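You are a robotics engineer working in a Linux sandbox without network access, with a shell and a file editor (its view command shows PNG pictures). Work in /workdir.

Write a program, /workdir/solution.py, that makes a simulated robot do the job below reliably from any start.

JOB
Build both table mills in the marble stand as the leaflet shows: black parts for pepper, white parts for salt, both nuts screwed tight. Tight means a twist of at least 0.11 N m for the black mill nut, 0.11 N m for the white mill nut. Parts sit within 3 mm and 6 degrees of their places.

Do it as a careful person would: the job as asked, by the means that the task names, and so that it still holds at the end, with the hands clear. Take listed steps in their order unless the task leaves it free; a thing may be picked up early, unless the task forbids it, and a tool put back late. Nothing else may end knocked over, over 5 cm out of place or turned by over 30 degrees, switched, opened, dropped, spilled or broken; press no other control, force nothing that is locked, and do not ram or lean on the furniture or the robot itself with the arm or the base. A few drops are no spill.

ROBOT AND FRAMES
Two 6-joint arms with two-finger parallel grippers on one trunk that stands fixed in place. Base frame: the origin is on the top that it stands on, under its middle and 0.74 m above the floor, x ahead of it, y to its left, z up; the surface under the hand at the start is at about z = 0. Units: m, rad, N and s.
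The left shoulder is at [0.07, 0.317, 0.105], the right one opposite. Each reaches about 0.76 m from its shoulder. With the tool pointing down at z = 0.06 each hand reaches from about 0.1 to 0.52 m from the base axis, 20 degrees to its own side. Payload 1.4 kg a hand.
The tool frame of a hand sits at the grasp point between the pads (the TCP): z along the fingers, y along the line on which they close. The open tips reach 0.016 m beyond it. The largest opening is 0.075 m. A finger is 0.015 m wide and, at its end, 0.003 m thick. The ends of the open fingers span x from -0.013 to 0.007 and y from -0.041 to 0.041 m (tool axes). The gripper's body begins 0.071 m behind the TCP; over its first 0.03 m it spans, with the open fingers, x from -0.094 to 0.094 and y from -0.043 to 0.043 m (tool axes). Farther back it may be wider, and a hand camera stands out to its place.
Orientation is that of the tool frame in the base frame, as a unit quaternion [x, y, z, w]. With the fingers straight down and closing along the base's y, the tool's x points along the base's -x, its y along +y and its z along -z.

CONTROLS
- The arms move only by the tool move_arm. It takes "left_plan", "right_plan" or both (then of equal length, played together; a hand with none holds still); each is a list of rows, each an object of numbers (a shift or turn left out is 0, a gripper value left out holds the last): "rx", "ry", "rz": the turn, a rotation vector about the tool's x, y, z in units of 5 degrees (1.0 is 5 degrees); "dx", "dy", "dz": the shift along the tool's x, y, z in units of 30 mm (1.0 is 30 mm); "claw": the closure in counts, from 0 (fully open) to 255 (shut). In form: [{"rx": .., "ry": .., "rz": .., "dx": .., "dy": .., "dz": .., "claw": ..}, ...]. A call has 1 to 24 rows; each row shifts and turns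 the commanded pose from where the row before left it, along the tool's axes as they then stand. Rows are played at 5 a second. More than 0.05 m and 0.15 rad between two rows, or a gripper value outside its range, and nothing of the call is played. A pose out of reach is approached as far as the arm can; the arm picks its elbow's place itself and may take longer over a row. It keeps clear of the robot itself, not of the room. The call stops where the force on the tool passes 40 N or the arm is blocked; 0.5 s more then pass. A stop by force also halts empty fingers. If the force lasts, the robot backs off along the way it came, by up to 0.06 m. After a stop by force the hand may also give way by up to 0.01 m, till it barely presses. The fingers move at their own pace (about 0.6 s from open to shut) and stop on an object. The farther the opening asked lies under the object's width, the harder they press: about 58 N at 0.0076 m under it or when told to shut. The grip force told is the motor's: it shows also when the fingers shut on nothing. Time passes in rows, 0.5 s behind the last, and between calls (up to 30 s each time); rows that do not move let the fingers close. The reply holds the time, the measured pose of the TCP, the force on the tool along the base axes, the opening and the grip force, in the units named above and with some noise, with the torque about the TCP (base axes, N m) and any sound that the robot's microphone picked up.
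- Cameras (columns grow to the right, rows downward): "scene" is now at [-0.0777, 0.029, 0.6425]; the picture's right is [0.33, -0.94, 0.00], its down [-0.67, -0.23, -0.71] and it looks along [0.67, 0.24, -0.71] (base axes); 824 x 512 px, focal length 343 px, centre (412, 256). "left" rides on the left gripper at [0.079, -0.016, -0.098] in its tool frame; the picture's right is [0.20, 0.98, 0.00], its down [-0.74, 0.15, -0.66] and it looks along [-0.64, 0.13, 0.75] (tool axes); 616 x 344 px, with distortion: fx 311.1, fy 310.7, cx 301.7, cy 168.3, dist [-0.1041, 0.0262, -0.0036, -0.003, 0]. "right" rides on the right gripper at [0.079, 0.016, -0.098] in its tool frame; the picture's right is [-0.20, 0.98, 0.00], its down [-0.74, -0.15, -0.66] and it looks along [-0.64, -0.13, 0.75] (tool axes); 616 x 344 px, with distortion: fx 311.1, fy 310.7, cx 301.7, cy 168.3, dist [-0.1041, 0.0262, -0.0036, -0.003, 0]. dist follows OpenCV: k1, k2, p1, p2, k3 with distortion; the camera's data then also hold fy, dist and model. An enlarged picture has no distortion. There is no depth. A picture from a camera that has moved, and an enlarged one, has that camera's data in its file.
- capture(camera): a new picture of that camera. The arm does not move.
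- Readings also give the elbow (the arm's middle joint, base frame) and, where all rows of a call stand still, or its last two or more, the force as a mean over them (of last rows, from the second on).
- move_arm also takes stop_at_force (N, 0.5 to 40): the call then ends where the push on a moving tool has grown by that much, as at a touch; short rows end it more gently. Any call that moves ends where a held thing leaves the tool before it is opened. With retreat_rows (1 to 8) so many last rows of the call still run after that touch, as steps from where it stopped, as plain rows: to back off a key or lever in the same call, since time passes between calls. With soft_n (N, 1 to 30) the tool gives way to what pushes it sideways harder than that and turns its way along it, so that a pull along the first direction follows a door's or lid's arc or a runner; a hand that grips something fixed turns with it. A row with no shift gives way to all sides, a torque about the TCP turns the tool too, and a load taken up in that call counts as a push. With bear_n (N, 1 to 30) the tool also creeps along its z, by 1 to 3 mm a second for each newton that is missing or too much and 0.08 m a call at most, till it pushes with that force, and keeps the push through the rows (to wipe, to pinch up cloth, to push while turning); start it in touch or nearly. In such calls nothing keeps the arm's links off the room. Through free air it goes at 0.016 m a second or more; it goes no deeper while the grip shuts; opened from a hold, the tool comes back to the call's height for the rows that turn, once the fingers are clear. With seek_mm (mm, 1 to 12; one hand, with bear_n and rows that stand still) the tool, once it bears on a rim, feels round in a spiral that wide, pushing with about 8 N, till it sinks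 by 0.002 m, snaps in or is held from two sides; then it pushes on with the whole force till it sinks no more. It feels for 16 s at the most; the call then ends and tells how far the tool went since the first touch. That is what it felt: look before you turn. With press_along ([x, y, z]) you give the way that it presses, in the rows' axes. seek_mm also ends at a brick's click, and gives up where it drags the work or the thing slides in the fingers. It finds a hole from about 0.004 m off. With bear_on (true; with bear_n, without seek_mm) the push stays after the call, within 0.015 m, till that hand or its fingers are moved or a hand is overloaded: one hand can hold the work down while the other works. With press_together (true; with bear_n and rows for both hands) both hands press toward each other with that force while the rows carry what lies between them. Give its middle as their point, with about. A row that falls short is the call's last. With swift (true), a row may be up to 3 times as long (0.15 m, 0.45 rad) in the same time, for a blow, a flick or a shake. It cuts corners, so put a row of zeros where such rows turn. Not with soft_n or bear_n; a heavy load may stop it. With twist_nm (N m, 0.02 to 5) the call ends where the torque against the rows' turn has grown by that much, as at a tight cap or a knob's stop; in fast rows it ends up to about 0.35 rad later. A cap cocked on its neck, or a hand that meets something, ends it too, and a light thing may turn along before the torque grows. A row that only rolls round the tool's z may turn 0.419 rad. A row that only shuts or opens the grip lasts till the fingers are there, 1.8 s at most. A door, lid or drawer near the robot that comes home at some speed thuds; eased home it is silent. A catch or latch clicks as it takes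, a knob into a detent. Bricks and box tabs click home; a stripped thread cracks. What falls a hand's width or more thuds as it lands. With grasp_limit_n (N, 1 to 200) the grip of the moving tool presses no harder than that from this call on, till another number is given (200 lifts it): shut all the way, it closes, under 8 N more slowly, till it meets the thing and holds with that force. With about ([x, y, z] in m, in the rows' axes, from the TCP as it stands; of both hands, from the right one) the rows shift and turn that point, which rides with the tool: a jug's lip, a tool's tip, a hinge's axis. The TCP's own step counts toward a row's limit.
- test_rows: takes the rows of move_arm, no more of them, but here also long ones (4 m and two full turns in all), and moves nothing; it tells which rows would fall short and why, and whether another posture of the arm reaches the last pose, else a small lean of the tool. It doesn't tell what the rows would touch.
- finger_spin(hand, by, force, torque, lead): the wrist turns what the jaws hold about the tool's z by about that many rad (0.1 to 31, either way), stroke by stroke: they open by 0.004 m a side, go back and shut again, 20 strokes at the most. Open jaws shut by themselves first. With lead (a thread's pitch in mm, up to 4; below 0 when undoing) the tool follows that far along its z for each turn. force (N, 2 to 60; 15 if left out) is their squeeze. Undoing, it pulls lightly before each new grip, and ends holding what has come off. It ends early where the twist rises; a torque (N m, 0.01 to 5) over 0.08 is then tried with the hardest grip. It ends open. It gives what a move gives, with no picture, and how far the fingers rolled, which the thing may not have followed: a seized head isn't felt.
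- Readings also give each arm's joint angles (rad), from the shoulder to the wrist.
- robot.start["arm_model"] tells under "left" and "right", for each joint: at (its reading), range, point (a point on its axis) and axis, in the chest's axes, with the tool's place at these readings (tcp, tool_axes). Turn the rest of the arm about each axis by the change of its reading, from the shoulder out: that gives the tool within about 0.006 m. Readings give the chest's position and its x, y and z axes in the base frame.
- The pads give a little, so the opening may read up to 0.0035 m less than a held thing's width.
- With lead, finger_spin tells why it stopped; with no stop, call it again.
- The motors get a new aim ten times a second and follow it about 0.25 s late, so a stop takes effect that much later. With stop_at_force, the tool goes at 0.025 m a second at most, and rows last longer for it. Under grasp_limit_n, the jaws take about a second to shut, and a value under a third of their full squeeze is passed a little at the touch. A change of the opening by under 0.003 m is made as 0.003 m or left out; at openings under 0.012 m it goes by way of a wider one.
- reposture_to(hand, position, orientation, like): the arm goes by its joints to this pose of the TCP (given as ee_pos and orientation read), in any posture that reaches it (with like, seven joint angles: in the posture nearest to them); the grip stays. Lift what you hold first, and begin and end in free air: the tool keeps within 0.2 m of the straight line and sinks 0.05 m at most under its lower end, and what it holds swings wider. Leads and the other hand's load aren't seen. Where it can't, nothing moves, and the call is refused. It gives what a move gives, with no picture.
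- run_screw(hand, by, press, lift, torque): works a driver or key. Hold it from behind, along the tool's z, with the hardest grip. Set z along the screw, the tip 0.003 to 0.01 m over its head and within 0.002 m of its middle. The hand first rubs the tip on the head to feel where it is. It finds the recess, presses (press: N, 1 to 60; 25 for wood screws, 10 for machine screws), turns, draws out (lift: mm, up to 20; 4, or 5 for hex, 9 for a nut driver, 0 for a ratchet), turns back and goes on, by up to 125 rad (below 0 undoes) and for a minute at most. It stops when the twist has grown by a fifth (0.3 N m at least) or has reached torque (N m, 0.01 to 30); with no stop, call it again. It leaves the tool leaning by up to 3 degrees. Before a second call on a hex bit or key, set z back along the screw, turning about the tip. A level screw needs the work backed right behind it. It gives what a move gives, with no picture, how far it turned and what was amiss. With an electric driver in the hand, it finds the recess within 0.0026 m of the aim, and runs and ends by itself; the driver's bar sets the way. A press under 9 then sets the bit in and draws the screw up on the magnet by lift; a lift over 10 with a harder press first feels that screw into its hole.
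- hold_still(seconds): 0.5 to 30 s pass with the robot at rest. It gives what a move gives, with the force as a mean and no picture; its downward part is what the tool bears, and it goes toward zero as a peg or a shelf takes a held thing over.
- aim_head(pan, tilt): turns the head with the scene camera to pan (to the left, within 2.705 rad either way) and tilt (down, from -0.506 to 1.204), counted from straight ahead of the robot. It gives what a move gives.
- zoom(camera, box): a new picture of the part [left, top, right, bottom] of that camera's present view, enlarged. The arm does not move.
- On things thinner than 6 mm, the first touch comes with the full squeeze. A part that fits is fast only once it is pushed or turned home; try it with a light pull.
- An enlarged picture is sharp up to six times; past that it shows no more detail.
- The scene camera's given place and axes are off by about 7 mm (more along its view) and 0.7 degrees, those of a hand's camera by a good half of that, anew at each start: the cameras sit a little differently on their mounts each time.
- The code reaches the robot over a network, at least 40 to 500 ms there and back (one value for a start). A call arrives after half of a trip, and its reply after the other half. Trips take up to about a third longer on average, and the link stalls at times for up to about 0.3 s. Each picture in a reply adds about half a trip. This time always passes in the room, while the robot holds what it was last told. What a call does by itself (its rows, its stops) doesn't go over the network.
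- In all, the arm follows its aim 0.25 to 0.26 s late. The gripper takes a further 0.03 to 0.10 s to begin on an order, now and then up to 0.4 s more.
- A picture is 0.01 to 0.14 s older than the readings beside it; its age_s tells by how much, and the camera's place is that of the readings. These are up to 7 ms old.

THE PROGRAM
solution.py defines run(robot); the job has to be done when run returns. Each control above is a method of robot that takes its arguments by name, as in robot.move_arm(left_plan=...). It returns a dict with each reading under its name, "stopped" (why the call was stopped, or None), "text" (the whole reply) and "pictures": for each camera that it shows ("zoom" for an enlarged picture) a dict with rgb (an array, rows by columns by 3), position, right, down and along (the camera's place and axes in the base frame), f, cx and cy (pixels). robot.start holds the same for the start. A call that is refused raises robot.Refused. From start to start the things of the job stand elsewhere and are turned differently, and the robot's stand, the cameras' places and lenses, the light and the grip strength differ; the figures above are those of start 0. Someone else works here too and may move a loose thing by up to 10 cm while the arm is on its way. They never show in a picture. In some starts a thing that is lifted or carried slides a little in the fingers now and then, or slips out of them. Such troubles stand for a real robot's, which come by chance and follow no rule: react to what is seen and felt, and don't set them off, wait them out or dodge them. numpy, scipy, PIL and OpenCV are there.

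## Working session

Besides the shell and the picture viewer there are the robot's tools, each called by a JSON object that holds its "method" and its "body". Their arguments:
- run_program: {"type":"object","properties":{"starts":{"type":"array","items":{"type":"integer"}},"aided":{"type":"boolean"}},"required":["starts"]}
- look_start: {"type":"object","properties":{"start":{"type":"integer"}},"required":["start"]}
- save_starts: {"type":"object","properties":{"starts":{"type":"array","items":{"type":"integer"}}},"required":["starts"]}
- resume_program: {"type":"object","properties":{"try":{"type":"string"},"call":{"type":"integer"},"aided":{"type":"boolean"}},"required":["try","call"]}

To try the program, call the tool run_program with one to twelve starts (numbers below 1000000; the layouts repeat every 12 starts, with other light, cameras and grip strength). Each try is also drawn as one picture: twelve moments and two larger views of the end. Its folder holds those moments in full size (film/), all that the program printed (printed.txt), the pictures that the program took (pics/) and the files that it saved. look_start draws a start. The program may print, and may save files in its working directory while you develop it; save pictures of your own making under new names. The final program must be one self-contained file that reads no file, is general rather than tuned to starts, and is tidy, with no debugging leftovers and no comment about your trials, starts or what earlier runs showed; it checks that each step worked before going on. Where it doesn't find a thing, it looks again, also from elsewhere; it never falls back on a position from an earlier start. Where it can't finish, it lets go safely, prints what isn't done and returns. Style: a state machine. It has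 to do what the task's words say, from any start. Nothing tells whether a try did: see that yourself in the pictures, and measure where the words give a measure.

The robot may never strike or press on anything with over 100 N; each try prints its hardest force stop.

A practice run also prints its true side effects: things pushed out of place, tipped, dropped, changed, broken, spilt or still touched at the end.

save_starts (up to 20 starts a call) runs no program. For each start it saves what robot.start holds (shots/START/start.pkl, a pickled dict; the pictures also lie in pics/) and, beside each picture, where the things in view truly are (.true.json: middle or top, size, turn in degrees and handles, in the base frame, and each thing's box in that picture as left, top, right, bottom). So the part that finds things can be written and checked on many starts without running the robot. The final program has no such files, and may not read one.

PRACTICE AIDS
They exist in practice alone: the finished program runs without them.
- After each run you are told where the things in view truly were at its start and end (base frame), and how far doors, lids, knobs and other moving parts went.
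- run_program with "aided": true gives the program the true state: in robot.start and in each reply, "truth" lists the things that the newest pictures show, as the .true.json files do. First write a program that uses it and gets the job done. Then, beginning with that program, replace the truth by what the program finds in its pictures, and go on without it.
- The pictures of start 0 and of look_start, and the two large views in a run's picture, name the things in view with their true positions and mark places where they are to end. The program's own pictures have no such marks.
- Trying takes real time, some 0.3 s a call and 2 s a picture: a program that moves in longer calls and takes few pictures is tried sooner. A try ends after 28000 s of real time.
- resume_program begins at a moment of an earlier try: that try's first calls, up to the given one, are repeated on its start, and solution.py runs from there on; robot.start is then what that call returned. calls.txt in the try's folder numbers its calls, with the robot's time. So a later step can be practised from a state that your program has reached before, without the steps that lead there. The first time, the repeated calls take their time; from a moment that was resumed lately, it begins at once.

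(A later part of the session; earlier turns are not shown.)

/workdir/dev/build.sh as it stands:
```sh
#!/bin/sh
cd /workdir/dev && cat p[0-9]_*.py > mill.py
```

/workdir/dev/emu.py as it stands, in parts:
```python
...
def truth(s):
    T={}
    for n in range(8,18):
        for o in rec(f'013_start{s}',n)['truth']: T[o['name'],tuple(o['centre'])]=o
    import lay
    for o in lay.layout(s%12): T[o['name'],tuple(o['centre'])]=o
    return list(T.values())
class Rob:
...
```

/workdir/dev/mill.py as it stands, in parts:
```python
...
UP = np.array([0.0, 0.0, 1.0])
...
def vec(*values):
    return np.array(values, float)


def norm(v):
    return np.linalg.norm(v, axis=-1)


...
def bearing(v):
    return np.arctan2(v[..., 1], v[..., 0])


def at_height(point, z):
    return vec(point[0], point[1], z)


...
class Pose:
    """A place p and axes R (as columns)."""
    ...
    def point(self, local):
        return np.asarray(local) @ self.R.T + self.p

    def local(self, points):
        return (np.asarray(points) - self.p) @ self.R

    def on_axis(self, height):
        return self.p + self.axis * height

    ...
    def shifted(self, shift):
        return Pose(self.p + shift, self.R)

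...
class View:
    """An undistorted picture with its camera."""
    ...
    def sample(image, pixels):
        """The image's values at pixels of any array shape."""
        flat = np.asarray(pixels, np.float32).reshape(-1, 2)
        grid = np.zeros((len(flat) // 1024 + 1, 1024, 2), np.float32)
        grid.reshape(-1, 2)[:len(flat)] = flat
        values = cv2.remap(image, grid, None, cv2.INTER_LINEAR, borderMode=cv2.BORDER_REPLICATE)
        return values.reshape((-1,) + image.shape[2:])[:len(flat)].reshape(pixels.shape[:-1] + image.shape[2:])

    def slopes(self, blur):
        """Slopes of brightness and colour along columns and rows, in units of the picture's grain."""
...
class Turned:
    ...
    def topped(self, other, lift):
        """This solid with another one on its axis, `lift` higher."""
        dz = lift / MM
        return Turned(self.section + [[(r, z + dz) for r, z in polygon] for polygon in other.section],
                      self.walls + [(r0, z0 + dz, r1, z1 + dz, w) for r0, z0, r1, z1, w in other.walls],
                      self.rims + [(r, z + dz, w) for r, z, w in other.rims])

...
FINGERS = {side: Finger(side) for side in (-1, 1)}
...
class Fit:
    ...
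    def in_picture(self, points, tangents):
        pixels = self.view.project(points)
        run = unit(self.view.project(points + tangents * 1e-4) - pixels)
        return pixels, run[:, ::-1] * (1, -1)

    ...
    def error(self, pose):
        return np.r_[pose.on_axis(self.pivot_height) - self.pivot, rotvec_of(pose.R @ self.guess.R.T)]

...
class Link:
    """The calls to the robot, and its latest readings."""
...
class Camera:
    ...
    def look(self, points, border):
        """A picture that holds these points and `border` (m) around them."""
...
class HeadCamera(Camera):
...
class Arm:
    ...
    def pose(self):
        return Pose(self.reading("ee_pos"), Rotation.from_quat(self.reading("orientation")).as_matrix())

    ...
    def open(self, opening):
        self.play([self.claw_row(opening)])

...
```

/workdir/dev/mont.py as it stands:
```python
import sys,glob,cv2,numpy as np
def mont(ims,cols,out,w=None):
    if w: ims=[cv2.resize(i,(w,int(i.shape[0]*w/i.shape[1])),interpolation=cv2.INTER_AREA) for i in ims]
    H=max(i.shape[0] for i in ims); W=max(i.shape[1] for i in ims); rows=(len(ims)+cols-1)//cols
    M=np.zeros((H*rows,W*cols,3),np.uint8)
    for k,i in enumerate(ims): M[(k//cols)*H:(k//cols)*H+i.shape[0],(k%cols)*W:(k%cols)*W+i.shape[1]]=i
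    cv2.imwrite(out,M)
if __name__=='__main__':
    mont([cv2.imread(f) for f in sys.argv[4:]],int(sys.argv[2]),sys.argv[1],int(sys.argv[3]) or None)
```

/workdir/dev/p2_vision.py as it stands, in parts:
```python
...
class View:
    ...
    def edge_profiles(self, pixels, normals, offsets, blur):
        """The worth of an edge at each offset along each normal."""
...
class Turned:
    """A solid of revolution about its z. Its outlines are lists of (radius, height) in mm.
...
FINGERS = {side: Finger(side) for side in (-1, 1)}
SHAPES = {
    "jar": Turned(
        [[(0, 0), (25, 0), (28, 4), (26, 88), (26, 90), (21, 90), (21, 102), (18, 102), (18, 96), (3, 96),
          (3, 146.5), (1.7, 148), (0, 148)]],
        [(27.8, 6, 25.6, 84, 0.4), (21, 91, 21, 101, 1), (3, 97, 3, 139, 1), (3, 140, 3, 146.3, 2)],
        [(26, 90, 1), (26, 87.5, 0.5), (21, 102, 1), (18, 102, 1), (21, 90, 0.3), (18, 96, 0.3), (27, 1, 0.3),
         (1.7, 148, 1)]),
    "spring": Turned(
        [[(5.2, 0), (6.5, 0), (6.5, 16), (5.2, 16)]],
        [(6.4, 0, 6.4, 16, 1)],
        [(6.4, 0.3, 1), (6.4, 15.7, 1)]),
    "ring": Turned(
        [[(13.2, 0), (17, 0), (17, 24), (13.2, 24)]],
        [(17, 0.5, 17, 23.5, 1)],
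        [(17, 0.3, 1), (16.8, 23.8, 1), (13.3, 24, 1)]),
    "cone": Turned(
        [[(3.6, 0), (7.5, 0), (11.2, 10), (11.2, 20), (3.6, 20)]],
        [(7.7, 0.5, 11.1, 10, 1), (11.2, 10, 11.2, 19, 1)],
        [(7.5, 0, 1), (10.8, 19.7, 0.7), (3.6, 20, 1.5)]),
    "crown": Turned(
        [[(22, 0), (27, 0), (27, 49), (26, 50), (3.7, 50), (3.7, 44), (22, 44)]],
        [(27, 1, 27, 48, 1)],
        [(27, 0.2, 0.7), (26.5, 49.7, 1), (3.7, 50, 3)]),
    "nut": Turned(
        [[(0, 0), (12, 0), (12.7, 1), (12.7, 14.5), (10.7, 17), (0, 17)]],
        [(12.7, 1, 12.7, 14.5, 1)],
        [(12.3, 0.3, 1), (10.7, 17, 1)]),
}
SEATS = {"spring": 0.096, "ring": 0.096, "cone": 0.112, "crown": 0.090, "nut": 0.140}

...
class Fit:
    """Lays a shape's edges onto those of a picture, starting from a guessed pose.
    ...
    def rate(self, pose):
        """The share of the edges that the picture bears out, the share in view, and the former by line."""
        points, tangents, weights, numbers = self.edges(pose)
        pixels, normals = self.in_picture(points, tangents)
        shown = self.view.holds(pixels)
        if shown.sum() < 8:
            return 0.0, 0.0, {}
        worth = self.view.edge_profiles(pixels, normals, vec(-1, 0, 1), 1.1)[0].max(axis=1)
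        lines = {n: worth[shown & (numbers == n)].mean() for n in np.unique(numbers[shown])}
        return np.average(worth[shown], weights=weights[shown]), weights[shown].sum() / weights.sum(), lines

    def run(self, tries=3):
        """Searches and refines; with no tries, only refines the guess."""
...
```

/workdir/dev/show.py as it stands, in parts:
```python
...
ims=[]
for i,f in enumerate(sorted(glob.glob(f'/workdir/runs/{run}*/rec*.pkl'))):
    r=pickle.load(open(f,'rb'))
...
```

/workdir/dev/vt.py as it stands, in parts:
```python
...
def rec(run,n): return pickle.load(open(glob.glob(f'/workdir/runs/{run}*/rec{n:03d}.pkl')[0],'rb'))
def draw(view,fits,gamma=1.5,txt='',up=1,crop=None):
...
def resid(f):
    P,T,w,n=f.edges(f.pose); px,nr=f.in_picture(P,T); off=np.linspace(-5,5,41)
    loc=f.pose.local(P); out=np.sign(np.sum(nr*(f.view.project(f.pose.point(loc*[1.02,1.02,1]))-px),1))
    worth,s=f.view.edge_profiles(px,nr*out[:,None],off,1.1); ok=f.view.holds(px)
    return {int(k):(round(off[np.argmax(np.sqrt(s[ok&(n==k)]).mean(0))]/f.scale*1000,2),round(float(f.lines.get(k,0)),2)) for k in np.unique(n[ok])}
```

View /tmp/a.png

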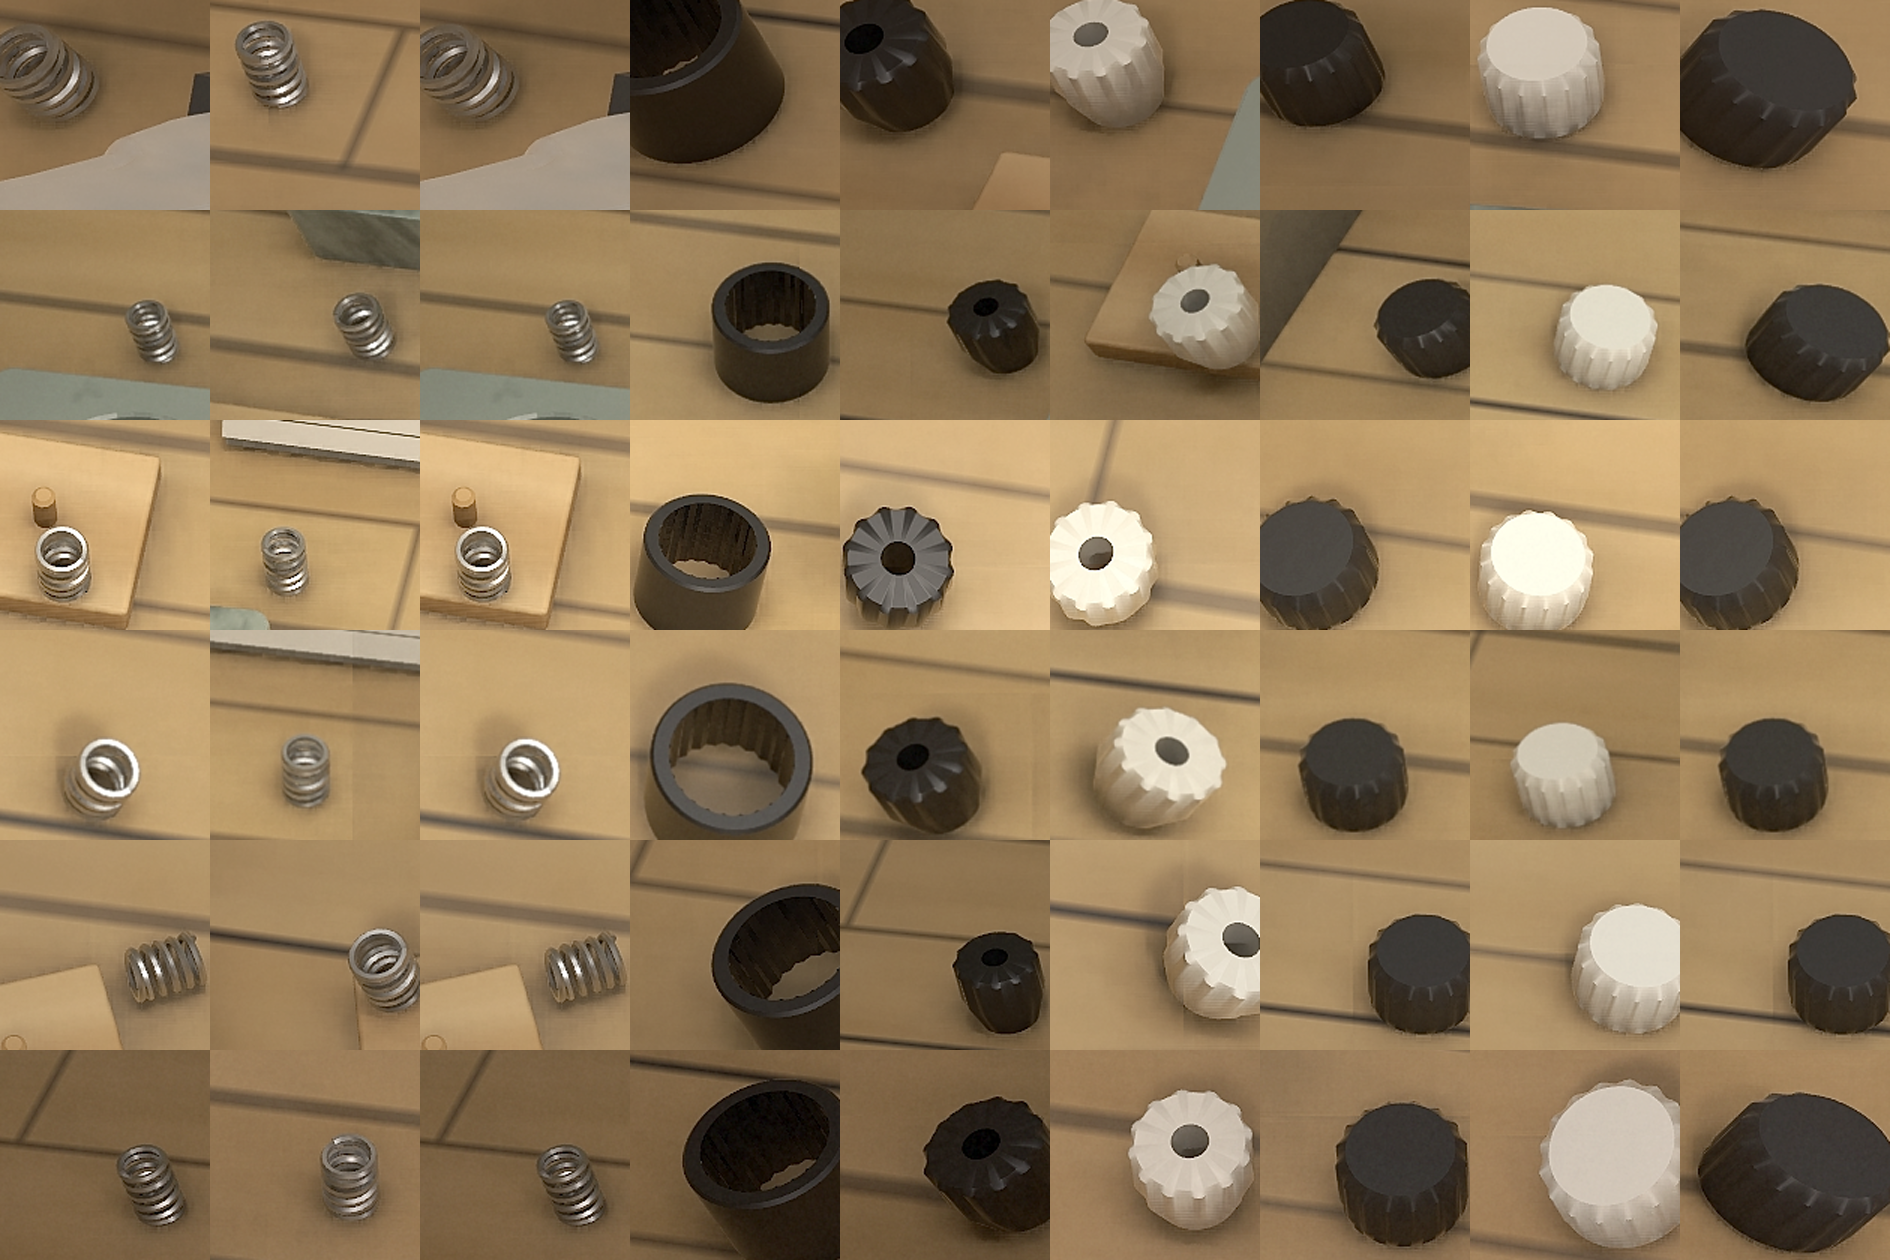

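```bash
cd /workdir/dev; python - <<'E'
import re
s=open('p2_vision.py').read()
a=s.index('    "spring": Turned('); b=s.index('SEATS =')
s=s[:a]+'''    "spring": Turned(
        [[(5.0, 0), (6.5, 0), (6.5, 16), (5.0, 16)]],
        [(6.3, 0, 6.3, 16, 1)],
        [(6.4, 0.5, 1), (6.4, 15.6, 1), (4.9, 15.8, 0.7)]),
    "ring": Turned(
        [[(13.2, 0), (17, 0), (17, 24), (13.2, 24)]],
        [(17, 0.5, 17, 23.5, 1)],
        [(17, 0.3, 1), (16.8, 23.8, 1), (13.3, 24, 1)]),
    "cone": Turned(
        [[(3.6, 0), (7.5, 0), (11.2, 10), (11.2, 18.5), (9, 20), (3.6, 20)]],
        [(8, 0.5, 11.2, 10, 1), (11.2, 10, 11.2, 18.5, 1)],
        [(7.7, 0, 1), (11.2, 10, 0.3), (11, 19, 0.7), (3.6, 20, 1.5)]),
    "crown": Turned(
        [[(22, 0), (27, 0), (27, 49), (26, 50), (3.7, 50), (3.7, 44), (22, 44)]],
        [(27, 1, 27, 48, 1)],
        [(27, 0.2, 0.7), (26.5, 49.7, 1), (3.7, 50, 3)]),
    "nut": Turned(
        [[(0, 0), (12, 0), (12.7, 1), (12.7, 14.5), (10.7, 17), (0, 17)]],
        [(12.7, 1, 12.7, 14.5, 1)],
        [(12.3, 0.3, 1), (12.7, 14.5, 0.3), (10.7, 17, 1)]),
}
'''+s[b:]
open('p2_vision.py','w').write(s)
E
sh build.sh; cat > t3.py <<'E'
from emu import *
import collections,sys
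KIND=lambda n:[k for k in SHAPES if n.endswith(k) and 'thumb' not in n]
RES=collections.defaultdict(list); ims=[]
for s in range(12,24):
    h=HeadCamera(Link(Rob(s)),'scene'); out=[]
    for o in truth(s):
        k=KIND(o['name'])
        if not k or o['tilt']>5: continue
        k=k[0]; sh=SHAPES[k]; P=Pose(at_height(o['centre'],o['foot_top_z'][0]))
        v=h.look([P.p,P.on_axis(sh.height)],sh.radius+.015)
        f=Fit(v,sh,P,.012,tilt=.01,depth=.0005).run()
        col=o['name'].split()[0]
        out.append(f"{col[0]}{k[:2]} {f.score:.2f}")
        if f.score>.55: RES[k,col].append(resid(f))
        if (k in('jar','crown','spring') and s in(13,19)) or (k in ('cone','nut') and s==19): ims.append(draw(v,[f],txt=f'{s} {k} {f.score:.2f}',up=2 if k in('spring','cone','nut') else 1.2,crop=160))
    print(s,' '.join(out))
for k in sorted(RES):
    sh=SHAPES[k[0]]; L=sh.rims+sh.walls; print(k,len(RES[k]))
    for n in range(len(L)):
        a=np.array([r[n] for r in RES[k] if n in r])
        if len(a): print('   ',L[n],'off %.2f +- %.2f worth %.2f'%(np.median(a[:,0]),a[:,0].std(),a[:,1].mean()))
mont(ims,6,'/tmp/a.png')
E
python t3.py
```

```text
12 pja 0.88 msp 0.88 bri 0.97 bco 0.88 scr 0.84 rja 0.96 msp 0.98 wri 0.98 wco 0.94 scr 0.83 bnu 0.89 wnu 0.98
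13 pja 0.90 msp 0.97 bri 0.95 bco 0.87 scr 0.83 rja 0.95 msp 0.91 wri 0.97 wco 0.96 scr 0.83 bnu 0.86 wnu 0.98
14 pja 0.77 msp 0.97 bri 0.94 bco 0.83 scr 0.84 rja 0.96 msp 0.39 wri 0.98 wco 0.84 scr 0.86 wnu 0.93
15 pja 0.84 msp 0.95 bri 0.97 bco 0.92 scr 0.87 rja 0.90 msp 0.96 wri 0.76 wco 0.98 scr 0.82 bnu 0.88 wnu 0.98
16 pja 0.92 msp 0.93 bri 0.96 bco 0.87 scr 0.76 rja 0.94 msp 0.94 wri 0.99 wco 0.78 scr 0.84 bnu 0.85 wnu 0.92
17 pja 0.77 msp 0.95 bri 0.90 bco 0.88 scr 0.67 rja 0.87 msp 0.95 wri 0.94 wco 0.88 scr 0.68 bnu 0.82 wnu 0.93
18 pja 0.90 msp 0.99 bri 0.99 bco 0.99 scr 0.89 rja 0.92 msp 0.99 wri 0.99 wco 1.00 scr 0.89 bnu 0.95 wnu 0.99
19 pja 0.86 msp 0.94 bri 0.99 bco 0.92 scr 0.91 rja 0.95 msp 0.98 wri 0.99 wco 0.85 scr 0.88 bnu 0.86 wnu 0.94
20 pja 0.82 bri 0.98 bco 0.93 scr 0.85 rja 0.93 msp 0.98 wri 1.00 wco 0.98 scr 0.76 bnu 0.90 wnu 0.98
21 pja 0.79 msp 0.93 bri 0.91 bco 0.84 scr 0.78 rja 0.87 msp 0.95 wco 0.98 scr 0.64 bnu 0.88 wnu 0.97
22 pja 0.93 msp 0.94 bri 0.98 bco 0.91 scr 0.89 rja 0.95 msp 0.90 wri 0.98 wco 0.97 scr 0.87 bnu 0.91 wnu 0.98
23 pja 0.87 msp 0.93 bri 0.98 bco 0.91 scr 0.88 rja 0.94 msp 0.92 wri 0.68 wco 0.94 scr 0.83 bnu 0.96 wnu 0.95
('cone', 'black') 12
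    (7.7, 0, 1) off 0.43 +- 0.47 worth 0.91
    (11.2, 10, 0.3) off 0.44 +- 0.27 worth 0.58
    (11, 19, 0.7) off 0.49 +- 0.13 worth 0.88
    (3.6, 20, 1.5) off -0.09 +- 0.06 worth 0.95
    (8, 0.5, 11.2, 10, 1) off 0.53 +- 0.34 worth 0.92
    (11.2, 10, 11.2, 18.5, 1) off 0.30 +- 0.15 worth 0.99
('cone', 'white') 12
    (7.7, 0, 1) off 0.63 +- 0.44 worth 0.81
    (11.2, 10, 0.3) off 0.43 +- 0.69 worth 0.80
    (11, 19, 0.7) off 0.45 +- 0.09 worth 0.97
    (3.6, 20, 1.5) off -0.08 +- 0.06 worth 1.00
    (8, 0.5, 11.2, 10, 1) off 0.63 +- 0.34 worth 0.86
    (11.2, 10, 11.2, 18.5, 1) off 0.13 +- 0.58 worth 0.96
('crown', 'steel') 24
    (27, 0.2, 0.7) off -1.20 +- 1.01 worth 0.65
    (26.5, 49.7, 1) off -0.48 +- 0.41 worth 0.93
    (3.7, 50, 3) off 0.00 +- 0.06 worth 1.00
    (27, 1, 27, 48, 1) off -0.56 +- 0.45 worth 0.62
('jar', 'peppercorn') 12
    (26, 90, 1) off -0.58 +- 0.20 worth 0.94
    (26, 87.5, 0.5) off -0.50 +- 0.38 worth 0.86
    (21, 102, 1) off -1.08 +- 0.30 worth 0.77
    (18, 102, 1) off 1.44 +- 0.89 worth 0.86
    (21, 90, 0.3) off -0.25 +- 0.08 worth 0.85
    (18, 96, 0.3) off -0.29 +- 0.32 worth 0.82
    (27, 1, 0.3) off 0.15 +- 0.48 worth 0.87
    (1.7, 148, 1) off 0.20 +- 0.99 worth 0.66
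    (27.8, 6, 25.6, 84, 0.4) off -1.82 +- 0.68 worth 0.86
    (21, 91, 21, 101, 1) off -0.33 +- 1.13 worth 0.88
    (3, 97, 3, 139, 1) off 0.00 +- 0.07 worth 0.86
    (3, 140, 3, 146.3, 2) off -0.10 +- 0.84 worth 0.96
('jar', 'rock') 12
    (26, 90, 1) off -0.42 +- 0.31 worth 0.97
    (26, 87.5, 0.5) off -1.36 +- 0.47 worth 0.85
    (21, 102, 1) off -0.76 +- 0.35 worth 0.93
    (18, 102, 1) off -0.18 +- 0.58 worth 0.98
    (21, 90, 0.3) off -0.27 +- 0.60 worth 0.93
    (18, 96, 0.3) off 0.04 +- 0.42 worth 0.95
    (27, 1, 0.3) off -0.05 +- 0.84 worth 0.82
    (1.7, 148, 1) off 0.29 +- 0.81 worth 0.82
    (27.8, 6, 25.6, 84, 0.4) off -0.48 +- 0.96 worth 0.90
    (21, 91, 21, 101, 1) off -1.49 +- 0.31 worth 0.87
    (3, 97, 3, 139, 1) off -0.04 +- 0.07 worth 0.90
    (3, 140, 3, 146.3, 2) off -0.08 +- 0.85 worth 0.98
('nut', 'black') 11
    (12.3, 0.3, 1) off 0.17 +- 0.09 worth 0.99
    (12.7, 14.5, 0.3) off 0.32 +- 0.14 worth 0.77
    (10.7, 17, 1) off 0.32 +- 0.12 worth 0.83
    (12.7, 1, 12.7, 14.5, 1) off 0.43 +- 0.07 worth 0.99
('nut', 'white') 12
    (12.3, 0.3, 1) off 0.19 +- 0.58 worth 0.94
    (12.7, 14.5, 0.3) off 0.36 +- 0.13 worth 0.96
    (10.7, 17, 1) off 0.36 +- 0.08 worth 0.97
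    (12.7, 1, 12.7, 14.5, 1) off 0.43 +- 0.11 worth 0.97
('ring', 'black') 12
    (17, 0.3, 1) off -0.48 +- 0.16 worth 0.98
    (16.8, 23.8, 1) off -0.13 +- 0.11 worth 0.97
    (13.3, 24, 1) off -0.21 +- 1.09 worth 0.92
    (17, 0.5, 17, 23.5, 1) off -0.41 +- 0.13 worth 0.97
('ring', 'white') 11
    (17, 0.3, 1) off -0.43 +- 0.23 worth 0.84
    (16.8, 23.8, 1) off 0.07 +- 0.11 worth 0.97
    (13.3, 24, 1) off -0.34 +- 0.08 worth 0.96
    (17, 0.5, 17, 23.5, 1) off -0.19 +- 0.14 worth 0.92
('spring', 'mill') 22
    (6.4, 0.5, 1) off -0.85 +- 0.77 worth 0.94
    (6.4, 15.6, 1) off -0.27 +- 0.50 worth 0.96
    (4.9, 15.8, 0.7) off 0.96 +- 0.54 worth 0.96
    (6.3, 0, 6.3, 16, 1) off -0.21 +- 0.16 worth 0.93
```

View /tmp/a.png

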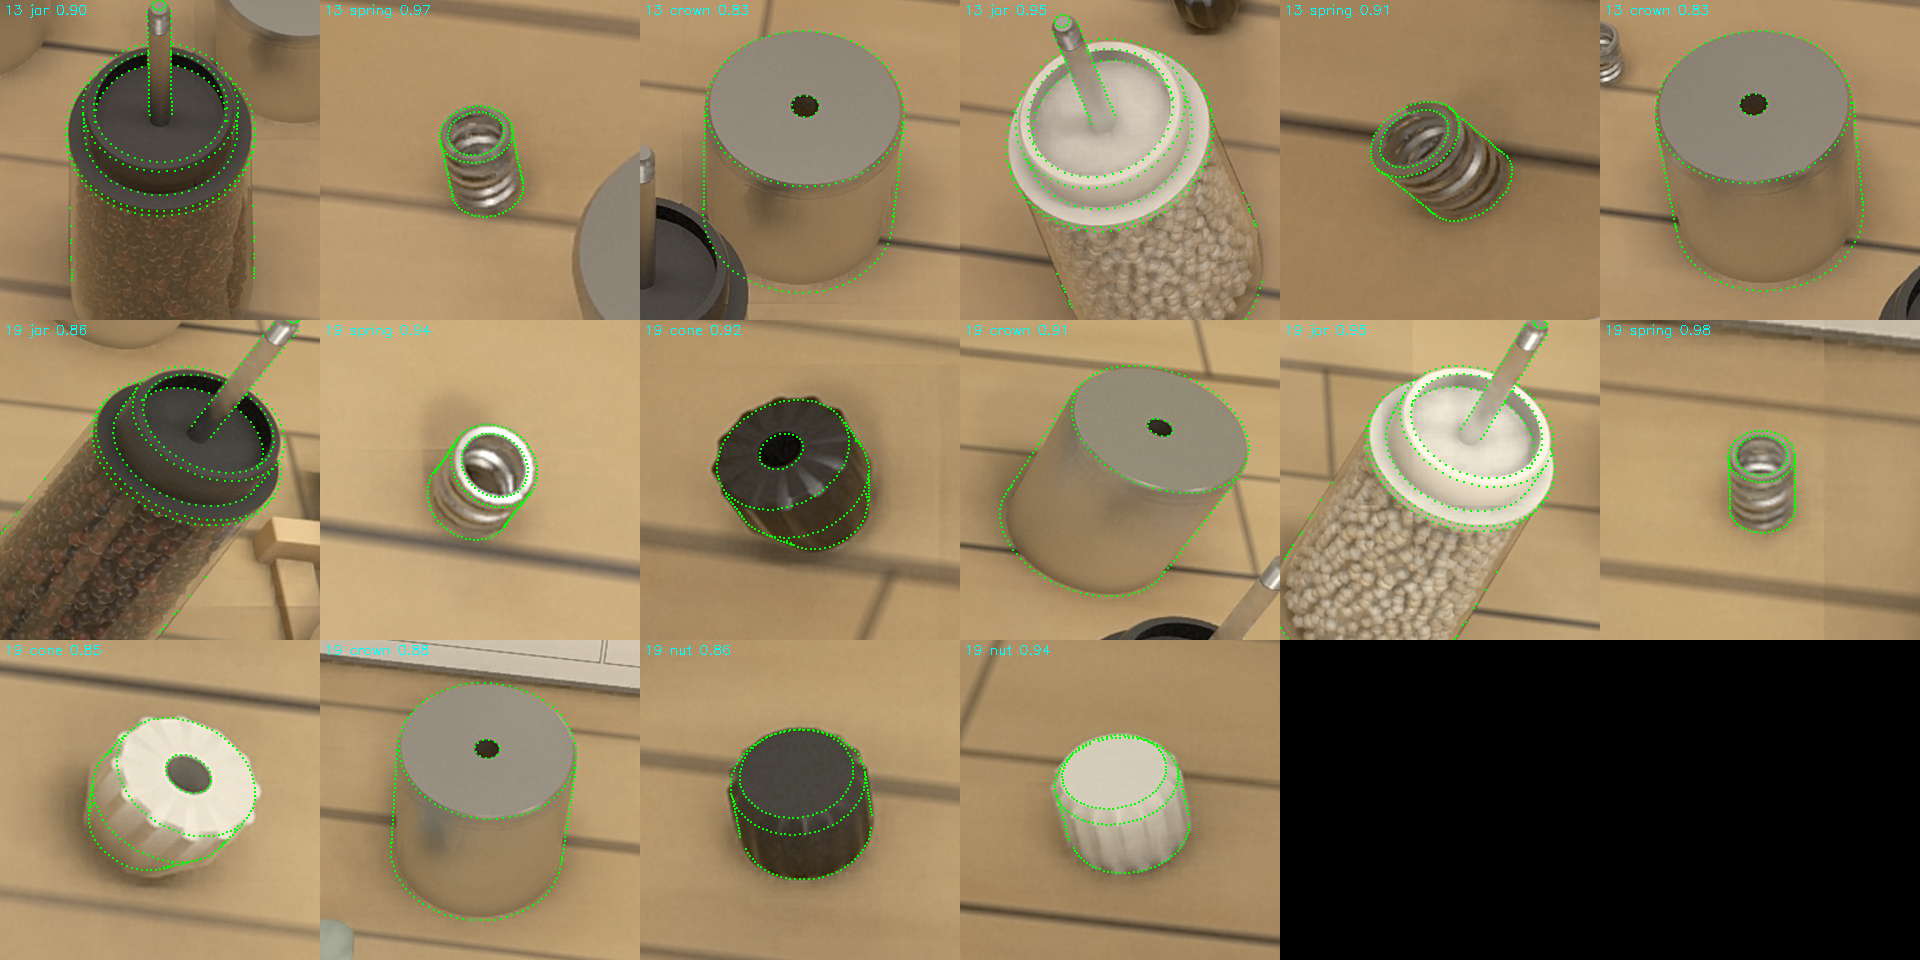

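```bash
cd /workdir/dev; cat > t4.py <<'E'
from emu import *
import collections,sys
KIND=lambda n:[k for k in SHAPES if n.endswith(k) and 'thumb' not in n]
RG={'jar':((14,30),(80,108)),'crown':((21,30),(-3,53)),'ring':((10,19),(-2,26)),'cone':((2,14),(-2,23)),'nut':((8,15),(-2,19)),'spring':((3,9),(-2,18))}
ACC={k:[0,0,0] for k in RG}
def add(k,v,f):
    (r0,r1),(z0,z1)=RG[k]; r,z=np.meshgrid(np.arange(r0,r1,.1),np.arange(z0,z1,.2))
    e=f.pose.local(v.eye); t=np.linspace(0,2*np.pi,48,endpoint=False)+bearing(e)
    def st(t):
        P=np.stack([r[...,None]*np.cos(t),r[...,None]*np.sin(t),z[...,None]+0*t],-1)*MM
        return f.pose.point(P.reshape(-1,3)),np.broadcast_to(np.c_[-np.sin(t),np.cos(t),0*t],P.shape).reshape(-1,3)@f.pose.R.T
    def ev(P,T):
        px,n=f.in_picture(P,T); gx,gy=(v.sample(g,px) for g in v.slopes(1.0))
        a=norm(gx*n[:,:1]+gy*n[:,1:]); b=norm(gy*n[:,:1]-gx*n[:,1:]); return np.sqrt(np.maximum(a-.8*b,0))
    R=ev(*st(t)).reshape(r.shape+(-1,)).mean(-1)
    a=np.arccos(r.mean()*MM/np.hypot(*e[:2])); P,T=st(bearing(e)+vec(-a,a)); W=ev(P,0*T+f.pose.axis).reshape(r.shape+(-1,)).mean(-1)
    ACC[k][0]+=R/R.mean(); ACC[k][1]+=W/W.mean(); ACC[k][2]+=1
for s in range(12,24):
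    h=HeadCamera(Link(Rob(s)),'scene')
    for o in truth(s):
        k=KIND(o['name'])
        if not k or o['tilt']>5 or norm(vec(*o['centre'][:2]))<.25: continue
        k=k[0]; sh=SHAPES[k]; P=Pose(at_height(o['centre'],o['foot_top_z'][0]))
        v=h.look([P.p,P.on_axis(sh.height)],sh.radius+.015)
        f=Fit(v,sh,P,.012,tilt=.005,depth=.0005).run(2)
        if f.score>.75: add(k,v,f)
ims=[]
for k,(R,W,n) in ACC.items():
    (r0,r1),(z0,z1)=RG[k]
    for A in (R,W):
        A=(A-A.min())/(A.max()-A.min()); sx=15 if k!='jar' else 14; sz=min(30,int(900/(z1-z0)))
        im=cv2.resize(cv2.applyColorMap((A*255).astype(np.uint8),cv2.COLORMAP_INFERNO),((r1-r0)*sx,(z1-z0)*sz))[::-1].copy()
        for r in range(r0,r1):
            if r%2==0: im[::6,(r-r0)*sx]=(0,255,0); cv2.putText(im,str(r),((r-r0)*sx-8,12),0,.4,(255,255,255))
        for z in range(z0+1,z1):
            if z%2==0: im[(z1-z)*sz,::6]=(0,255,0); cv2.putText(im,str(z),(0,(z1-z)*sz+4),0,.4,(255,255,255))
        ims.append(np.pad(im,((0,900-im.shape[0]),(0,6),(0,0))))
cv2.imwrite('/tmp/a.png',np.hstack(ims))
E
python t4.py
```

```text
(no output)
```

View /tmp/a.png

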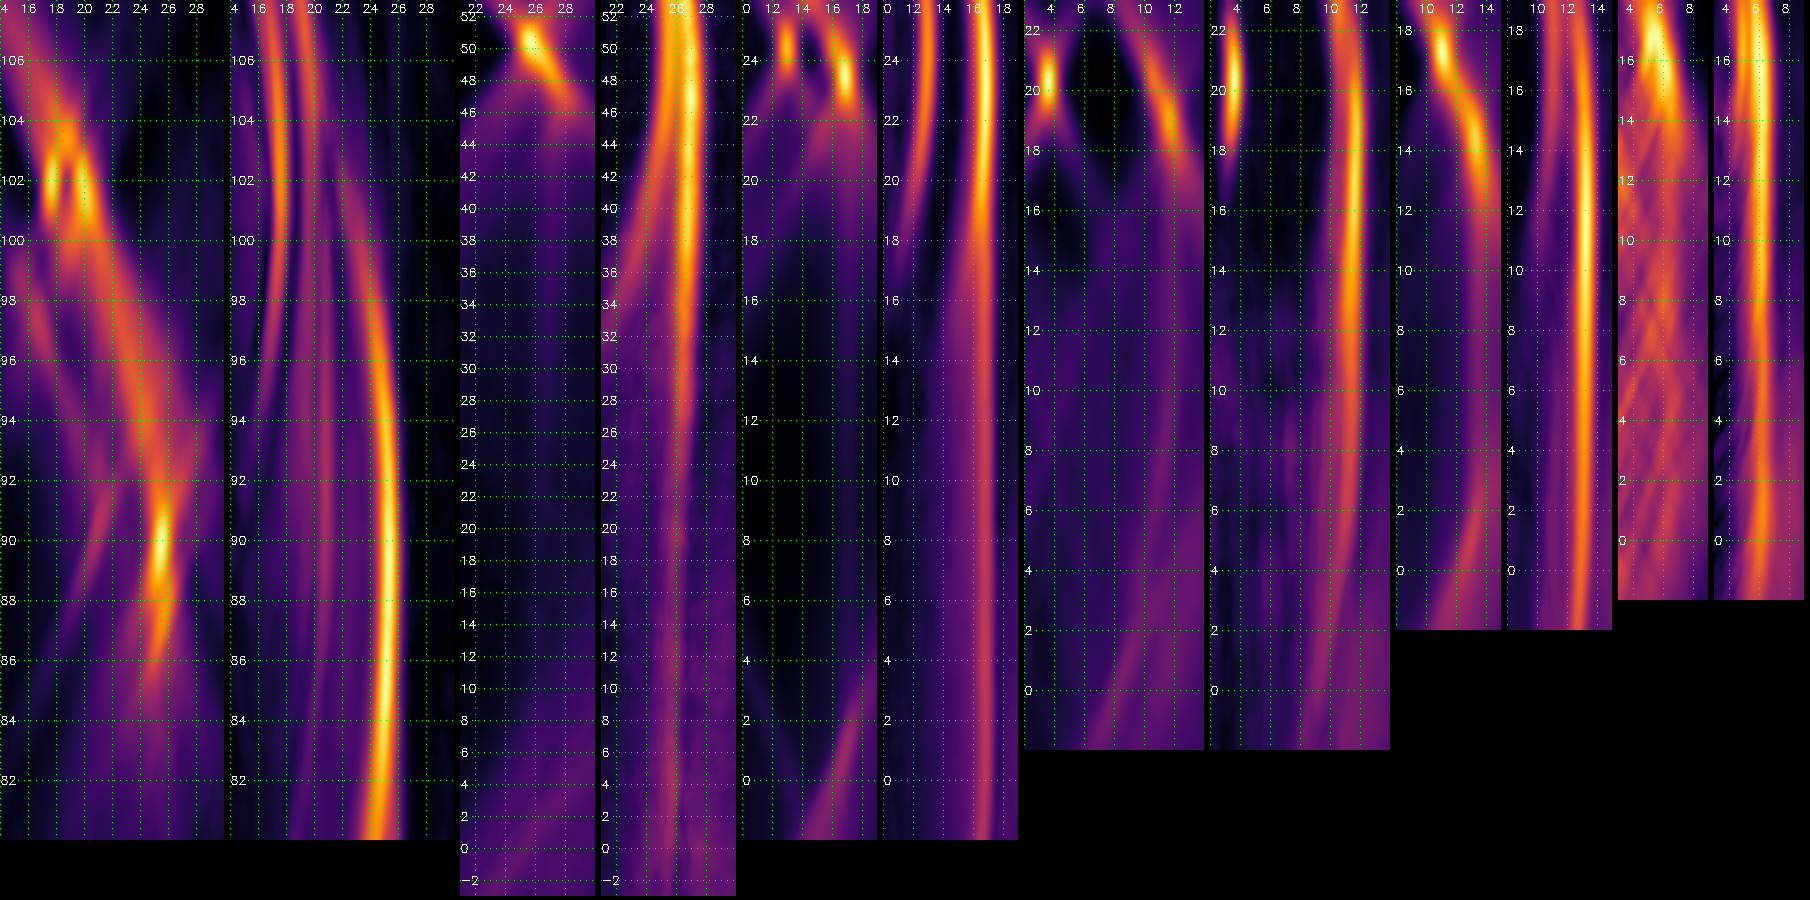

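```bash
cd /workdir/dev; python - <<'E'
s=open('p2_vision.py').read()
a=s.index('SHAPES = {'); b=s.index('SEATS =')
s=s[:a]+'''SHAPES = {
    "jar": Turned(
        [[(0, 0), (25, 0), (28, 4), (25.7, 88), (25.5, 90), (20.8, 90), (20.8, 100), (19.8, 102), (17.7, 102),
          (17.5, 96), (3, 96), (3, 146.5), (1.8, 148), (0, 148)]],
        [(27.6, 6, 25.4, 84, 0.3), (20.8, 91, 20.7, 100, 1), (3, 97, 3, 139, 1), (2.9, 140, 2.9, 146.3, 2)],
        [(25.5, 90, 1), (25.6, 87.8, 0.4), (19.8, 102, 0.7), (17.7, 102, 0.7), (20.8, 90, 0.3), (17.5, 96, 0.3),
         (27, 1, 0.3), (1.9, 148, 1)]),
    "spring": Turned(
        [[(5.0, 0), (6.5, 0), (6.5, 16), (5.0, 16)]],
        [(6.25, 0, 6.25, 16, 1)],
        [(6.2, 0.6, 1), (6.25, 15.6, 1), (4.8, 15.8, 0.7)]),
    "ring": Turned(
        [[(13, 0), (16.3, 0), (17, 23), (16.3, 24), (13, 24)]],
        [(16.75, 1, 16.9, 23, 1)],
        [(16.6, 0.4, 1), (16.9, 23.4, 1), (13, 24, 1)]),
    "cone": Turned(
        [[(3.6, 0), (8, 0), (11.5, 10), (11.5, 19), (9, 20), (3.6, 20)]],
        [(8.4, 0.5, 11.5, 10, 1), (11.5, 10, 11.5, 18.5, 1)],
        [(8.1, 0, 1), (11.5, 10, 0.3), (11.4, 19, 0.7), (3.55, 20, 1.5)]),
    "crown": Turned(
        [[(22, 0), (25.7, 0), (27, 48), (25.6, 50), (3.7, 50), (3.7, 44), (22, 44)]],
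        [(25.7, 1, 27, 47, 1)],
        [(25.5, 0.3, 0.5), (25.7, 50, 1), (26.9, 48, 0.3), (3.7, 50, 3)]),
    "nut": Turned(
        [[(0, 0), (12.3, 0), (13, 1), (13, 14.5), (11, 17), (0, 17)]],
        [(13.05, 1, 13.05, 14.5, 1)],
        [(12.6, 0.4, 1), (13.05, 14.5, 0.3), (11.05, 17, 1)]),
}
'''+s[b:]
s=s.replace('''        worth = self.view.edge_profiles(pixels, normals, vec(-1, 0, 1), 1.1)[0].max(axis=1)
''','''        worth, strength = self.view.edge_profiles(pixels, normals, np.arange(-4.0, 5.0), 1.1)
        worth = worth[:, 3:6].max(axis=1) * (strength[:, 3:6].max(axis=1) / (strength.max(axis=1) + 1e-6)) ** 2
''')
open('p2_vision.py','w').write(s)
E
sh build.sh; python - <<'E'
from vt import *
for run in ('007','008','009','010','011','012'):
    fs=sorted(glob.glob(f'/workdir/runs/{run}*/rec*.pkl'))
    print(run,' '.join(f"{i}{r['cam'][0]}:{r['tag'].replace('white grinding ','').replace('white mill ','').replace(' ','_')}" for i,r in enumerate(pickle.load(open(f,'rb')) for f in fs) if r['box'] is not None and (r['cam']=='right' or r['tag'].split()[-1] in('over','end','down','lifted')))[:900])
E
```

```text
007 6l:salt_jar_lifted 8l:salt_jar_over 10l:salt_jar_over 12l:salt_jar_over 14l:salt_jar_down 16l:salt_jar_end 24l:spring_lifted 26l:spring_over 28l:spring_over 30l:spring_over 32l:spring_down 34l:spring_end 41l:ring_lifted 43l:ring_over 45l:ring_over 47l:ring_over 49l:ring_down 51l:ring_end 58l:cone_lifted 60l:cone_over 62l:cone_over 64l:cone_over 66l:cone_down 68l:cone_end 75l:crown_lifted 77l:crown_over 79l:crown_over 81l:crown_over 83l:crown_down 85l:crown_end 92l:nut_lifted
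008 1r:side
009 8r:side 12r:side 13l:crown_end 19l:nut_over 21r:side
010 0r:s 1r:s 2r:s 3r:touch 4r:press 5r:turned0 6r:open 7r:turned1 8r:open 9r:turned2 10r:turned3 11r:turned4 12r:turned5 13r:turned6 14r:turned7 15r:turned8 16r:turned9 17r:turned10 18r:turned11 19r:turned12 20r:turned13
011 0r:s 1r:turned0 2r:turned1 3r:turned2 4r:turned3 5r:turned4 6r:turned5 7r:turned6 8r:turned7 9r:turned8 10r:turned9 11r:turned10 12r:turned11 13r:turned12 14r:turned13 15r:turned14 16r:turned15 17r:turned16 18r:turned17
012 0r:s 1r:press_0.002 2r:turned_0.15 3r:open 4r:press_0.004 5r:turned_0.15 6r:open 7r:press_0.006 8r:turned_0.15 9r:open 10r:press_0.006 11r:turned_0.25 12r:open 13r:press_0.009 14r:turned_0.35 15r:open 16r:press_0.012 17r:turned_0.5 18r:open 19r:press_0.013 20r:turned_0.8 21r:open
```

```bash
cd /workdir/dev; cat > t5.py <<'E'
from vt import *
from scipy.spatial.transform import Rotation as Ro
def tool(r,h='left'): return Pose(r['state'][h+'_ee_pos'],Ro.from_quat(r['state'][h+'_orientation']).as_matrix())
def fingers(r,h='left'):
    T=tool(r,h); w=r['state'][h+'_gripper_width']
    return [(FINGERS[s],T*Pose([0,s*w/2,0])) for s in(-1,1)]
ims=[]
J=Pose([.381,.235,.012])
for run,n,k,zb in(('007',30,'spring',.164),('007',47,'ring',.164),('007',64,'cone',.164),('007',81,'crown',.164),('008',1,'crown',.164),('009',8,'crown',.164),('009',19,'nut',.164),('009',21,'nut',.164),('007',6,'jar',.04),('007',34,'spring',.108),('007',51,'ring',.108),('007',68,'cone',.124)):
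    r=rec(run,n); v=View(r['pic']); sc=fingers(r)
    o=[o for o in r['truth'] if o['name'].endswith(k) and (norm(vec(*o['centre'][:2])-J.p[:2])<.02 or k=='jar' and 'salt' in o['name'])]
    P=Pose(vec(*o[0]['centre'])-UP*SHAPES[k].height/2) if o else Pose(at_height(J.p,zb))
    under=SHAPES['jar'].topped(SHAPES['crown'],.09) if k=='nut' else SHAPES['jar']
    f=Fit(v,SHAPES[k],P,.005,screens=sc+([(under,J)] if k!='jar' else []),span=(.06,.15) if k=='jar' else None).run(); F=[f]
    if k!='jar':
        g=Fit(v,under,J.shifted(f.pose.p-P.p),.003,screens=sc+[(SHAPES[k],f.pose)],span=(.07,.15)).run(); F.append(g)
    for f in F: print(run,n,k,round(f.score,2),(f.pose.on_axis(f.pivot_height)-f.pivot)*1000,np.degrees(f.error(f.pose)[3:5]),{k:float(x[0]) for k,x in resid(f).items()})
    ims.append(draw(v,F,txt=f'{run} {n} {k}',up=1.4,gamma=1.7))
mont([i[:,180:680] for i in ims],4,'/tmp/a.png')
E
python t5.py
```

```text
007 30 spring 0.66 [1.66 1.39 0.54] [1.51 2.09] {1: -0.17, 2: 0.29, 3: -0.29}
007 30 spring 0.84 [-1.94  1.09 -0.52] [1.51 1.39] {0: 0.0, 1: 0.21, 2: 0.07, 3: -0.14, 4: -0.14, 5: 0.07, 7: 1.25, 9: -0.21, 10: -0.07, 11: 0.0}
007 47 ring 0.56 [-9.64  3.77 -3.51] [-2.23 -0.27] {1: 0.07, 2: 1.43, 3: -0.29}
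007 47 ring 0.53 [ 6.06 -0.35  2.31] [ 2.2  -4.99] {0: 0.0, 1: -0.27, 2: 0.88, 3: -0.81, 4: -1.35, 5: 0.41, 7: 1.35, 9: -0.47, 10: -0.07, 11: 0.0}
007 64 cone 0.68 [-1.3   1.2   1.58] [1.5 1.3] {0: 0.06, 1: 0.29, 2: 0.06, 3: -0.12, 4: 0.12, 5: -1.17}
007 64 cone 0.64 [ 1.05  1.45 -1.26] [1.59 1.14] {0: 0.0, 1: 0.07, 2: -0.07, 3: 0.07, 4: -0.14, 5: 0.14, 9: -0.14, 10: 0.0, 11: 0.0}
007 81 crown 0.82 [ 1.82  2.59 -0.15] [1.92 1.5 ] {0: 0.06, 1: 0.0, 2: -1.0, 3: -0.24, 4: -0.06}
007 81 crown 0.49 [0.03 0.49 0.58] [0.72 2.1 ] {0: -0.3, 1: 0.22, 2: -0.44, 3: 0.0, 4: 0.0, 5: -0.07, 9: 0.15, 10: 1.48}
008 1 crown 0.87 [  4.    -8.6  -10.22] [1.77 2.93] {0: 0.26, 1: -0.09, 2: -1.14, 4: -0.09}
008 1 crown 0.38 [-1.02  0.32 -0.15] [-0.02  0.36] {2: -0.17, 3: -1.69, 7: -0.08, 10: -0.08, 11: -0.17}
009 8 crown 0.68 [  1.14  -2.13 -11.45] [-1.28  2.75] {0: -0.35, 1: -0.17, 2: 0.0, 4: 0.17}
009 8 crown 0.74 [0.13 0.26 0.89] [ 0.14 -0.32] {0: 0.0, 1: -1.73, 4: -0.86}
009 19 nut 0.65 [1.12 2.   0.71] [ 1.45 -0.46] {0: 0.0, 1: 0.24, 2: 0.0, 3: -1.06}
009 19 nut 0.74 [-2.49 -1.01 -0.17] [1.83 1.52] {0: 0.0, 1: -1.34, 8: 0.14, 9: 0.07, 10: 0.07, 11: -0.56, 14: -1.41, 15: 0.84, 16: -0.14}
009 21 nut 0.77 [  5.01  -0.08 -11.21] [-1.68  0.42] {0: -0.05, 3: -0.05}
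009 21 nut 0.78 [-5.83 -7.17 -0.05] [-1.14  3.7 ] {7: -0.26, 9: 0.0, 10: -1.03, 11: 0.05, 15: -0.15, 16: 0.41}
007 6 jar 0.74 [2.04 2.25 0.53] [1.86 1.46] {0: 0.0, 1: 0.92, 2: 0.0, 3: 0.0, 4: -0.05, 5: 0.16, 9: -0.05, 10: 0.11}
007 34 spring 0.71 [ 0.43  2.38 -2.98] [0.81 0.25] {1: 0.0, 2: 1.42, 3: -0.07}
007 34 spring 0.83 [-1.02 -0.87  2.54] [1.64 1.4 ] {0: 0.14, 1: 0.07, 2: 0.07, 3: -0.07, 4: -0.14, 5: 0.07, 7: 0.07, 9: -0.28, 10: 0.0, 11: 0.07}
007 51 ring 0.89 [-1.73  1.57  3.63] [1.34 1.27] {1: 0.0, 2: -0.07, 3: 0.14}
007 51 ring 0.75 [ 0.94 -0.72 -3.73] [1.5  1.26] {0: 0.07, 1: 0.07, 2: -0.07, 3: 0.0, 4: -0.2, 5: 0.07, 7: 0.07, 9: -0.14, 10: 0.07, 11: 0.0}
007 68 cone 0.74 [-1.99  2.34  2.26] [0.75 1.34] {0: 0.06, 1: 0.0, 2: 0.06, 3: 0.0, 4: 0.13, 5: -0.13}
007 68 cone 0.74 [ 2.05  0.47 -2.34] [1.61 1.28] {0: 0.0, 1: 0.07, 2: -0.07, 3: 0.0, 4: -0.2, 5: 0.07, 7: 0.07, 9: -0.13, 10: 0.46, 11: 0.0}
```

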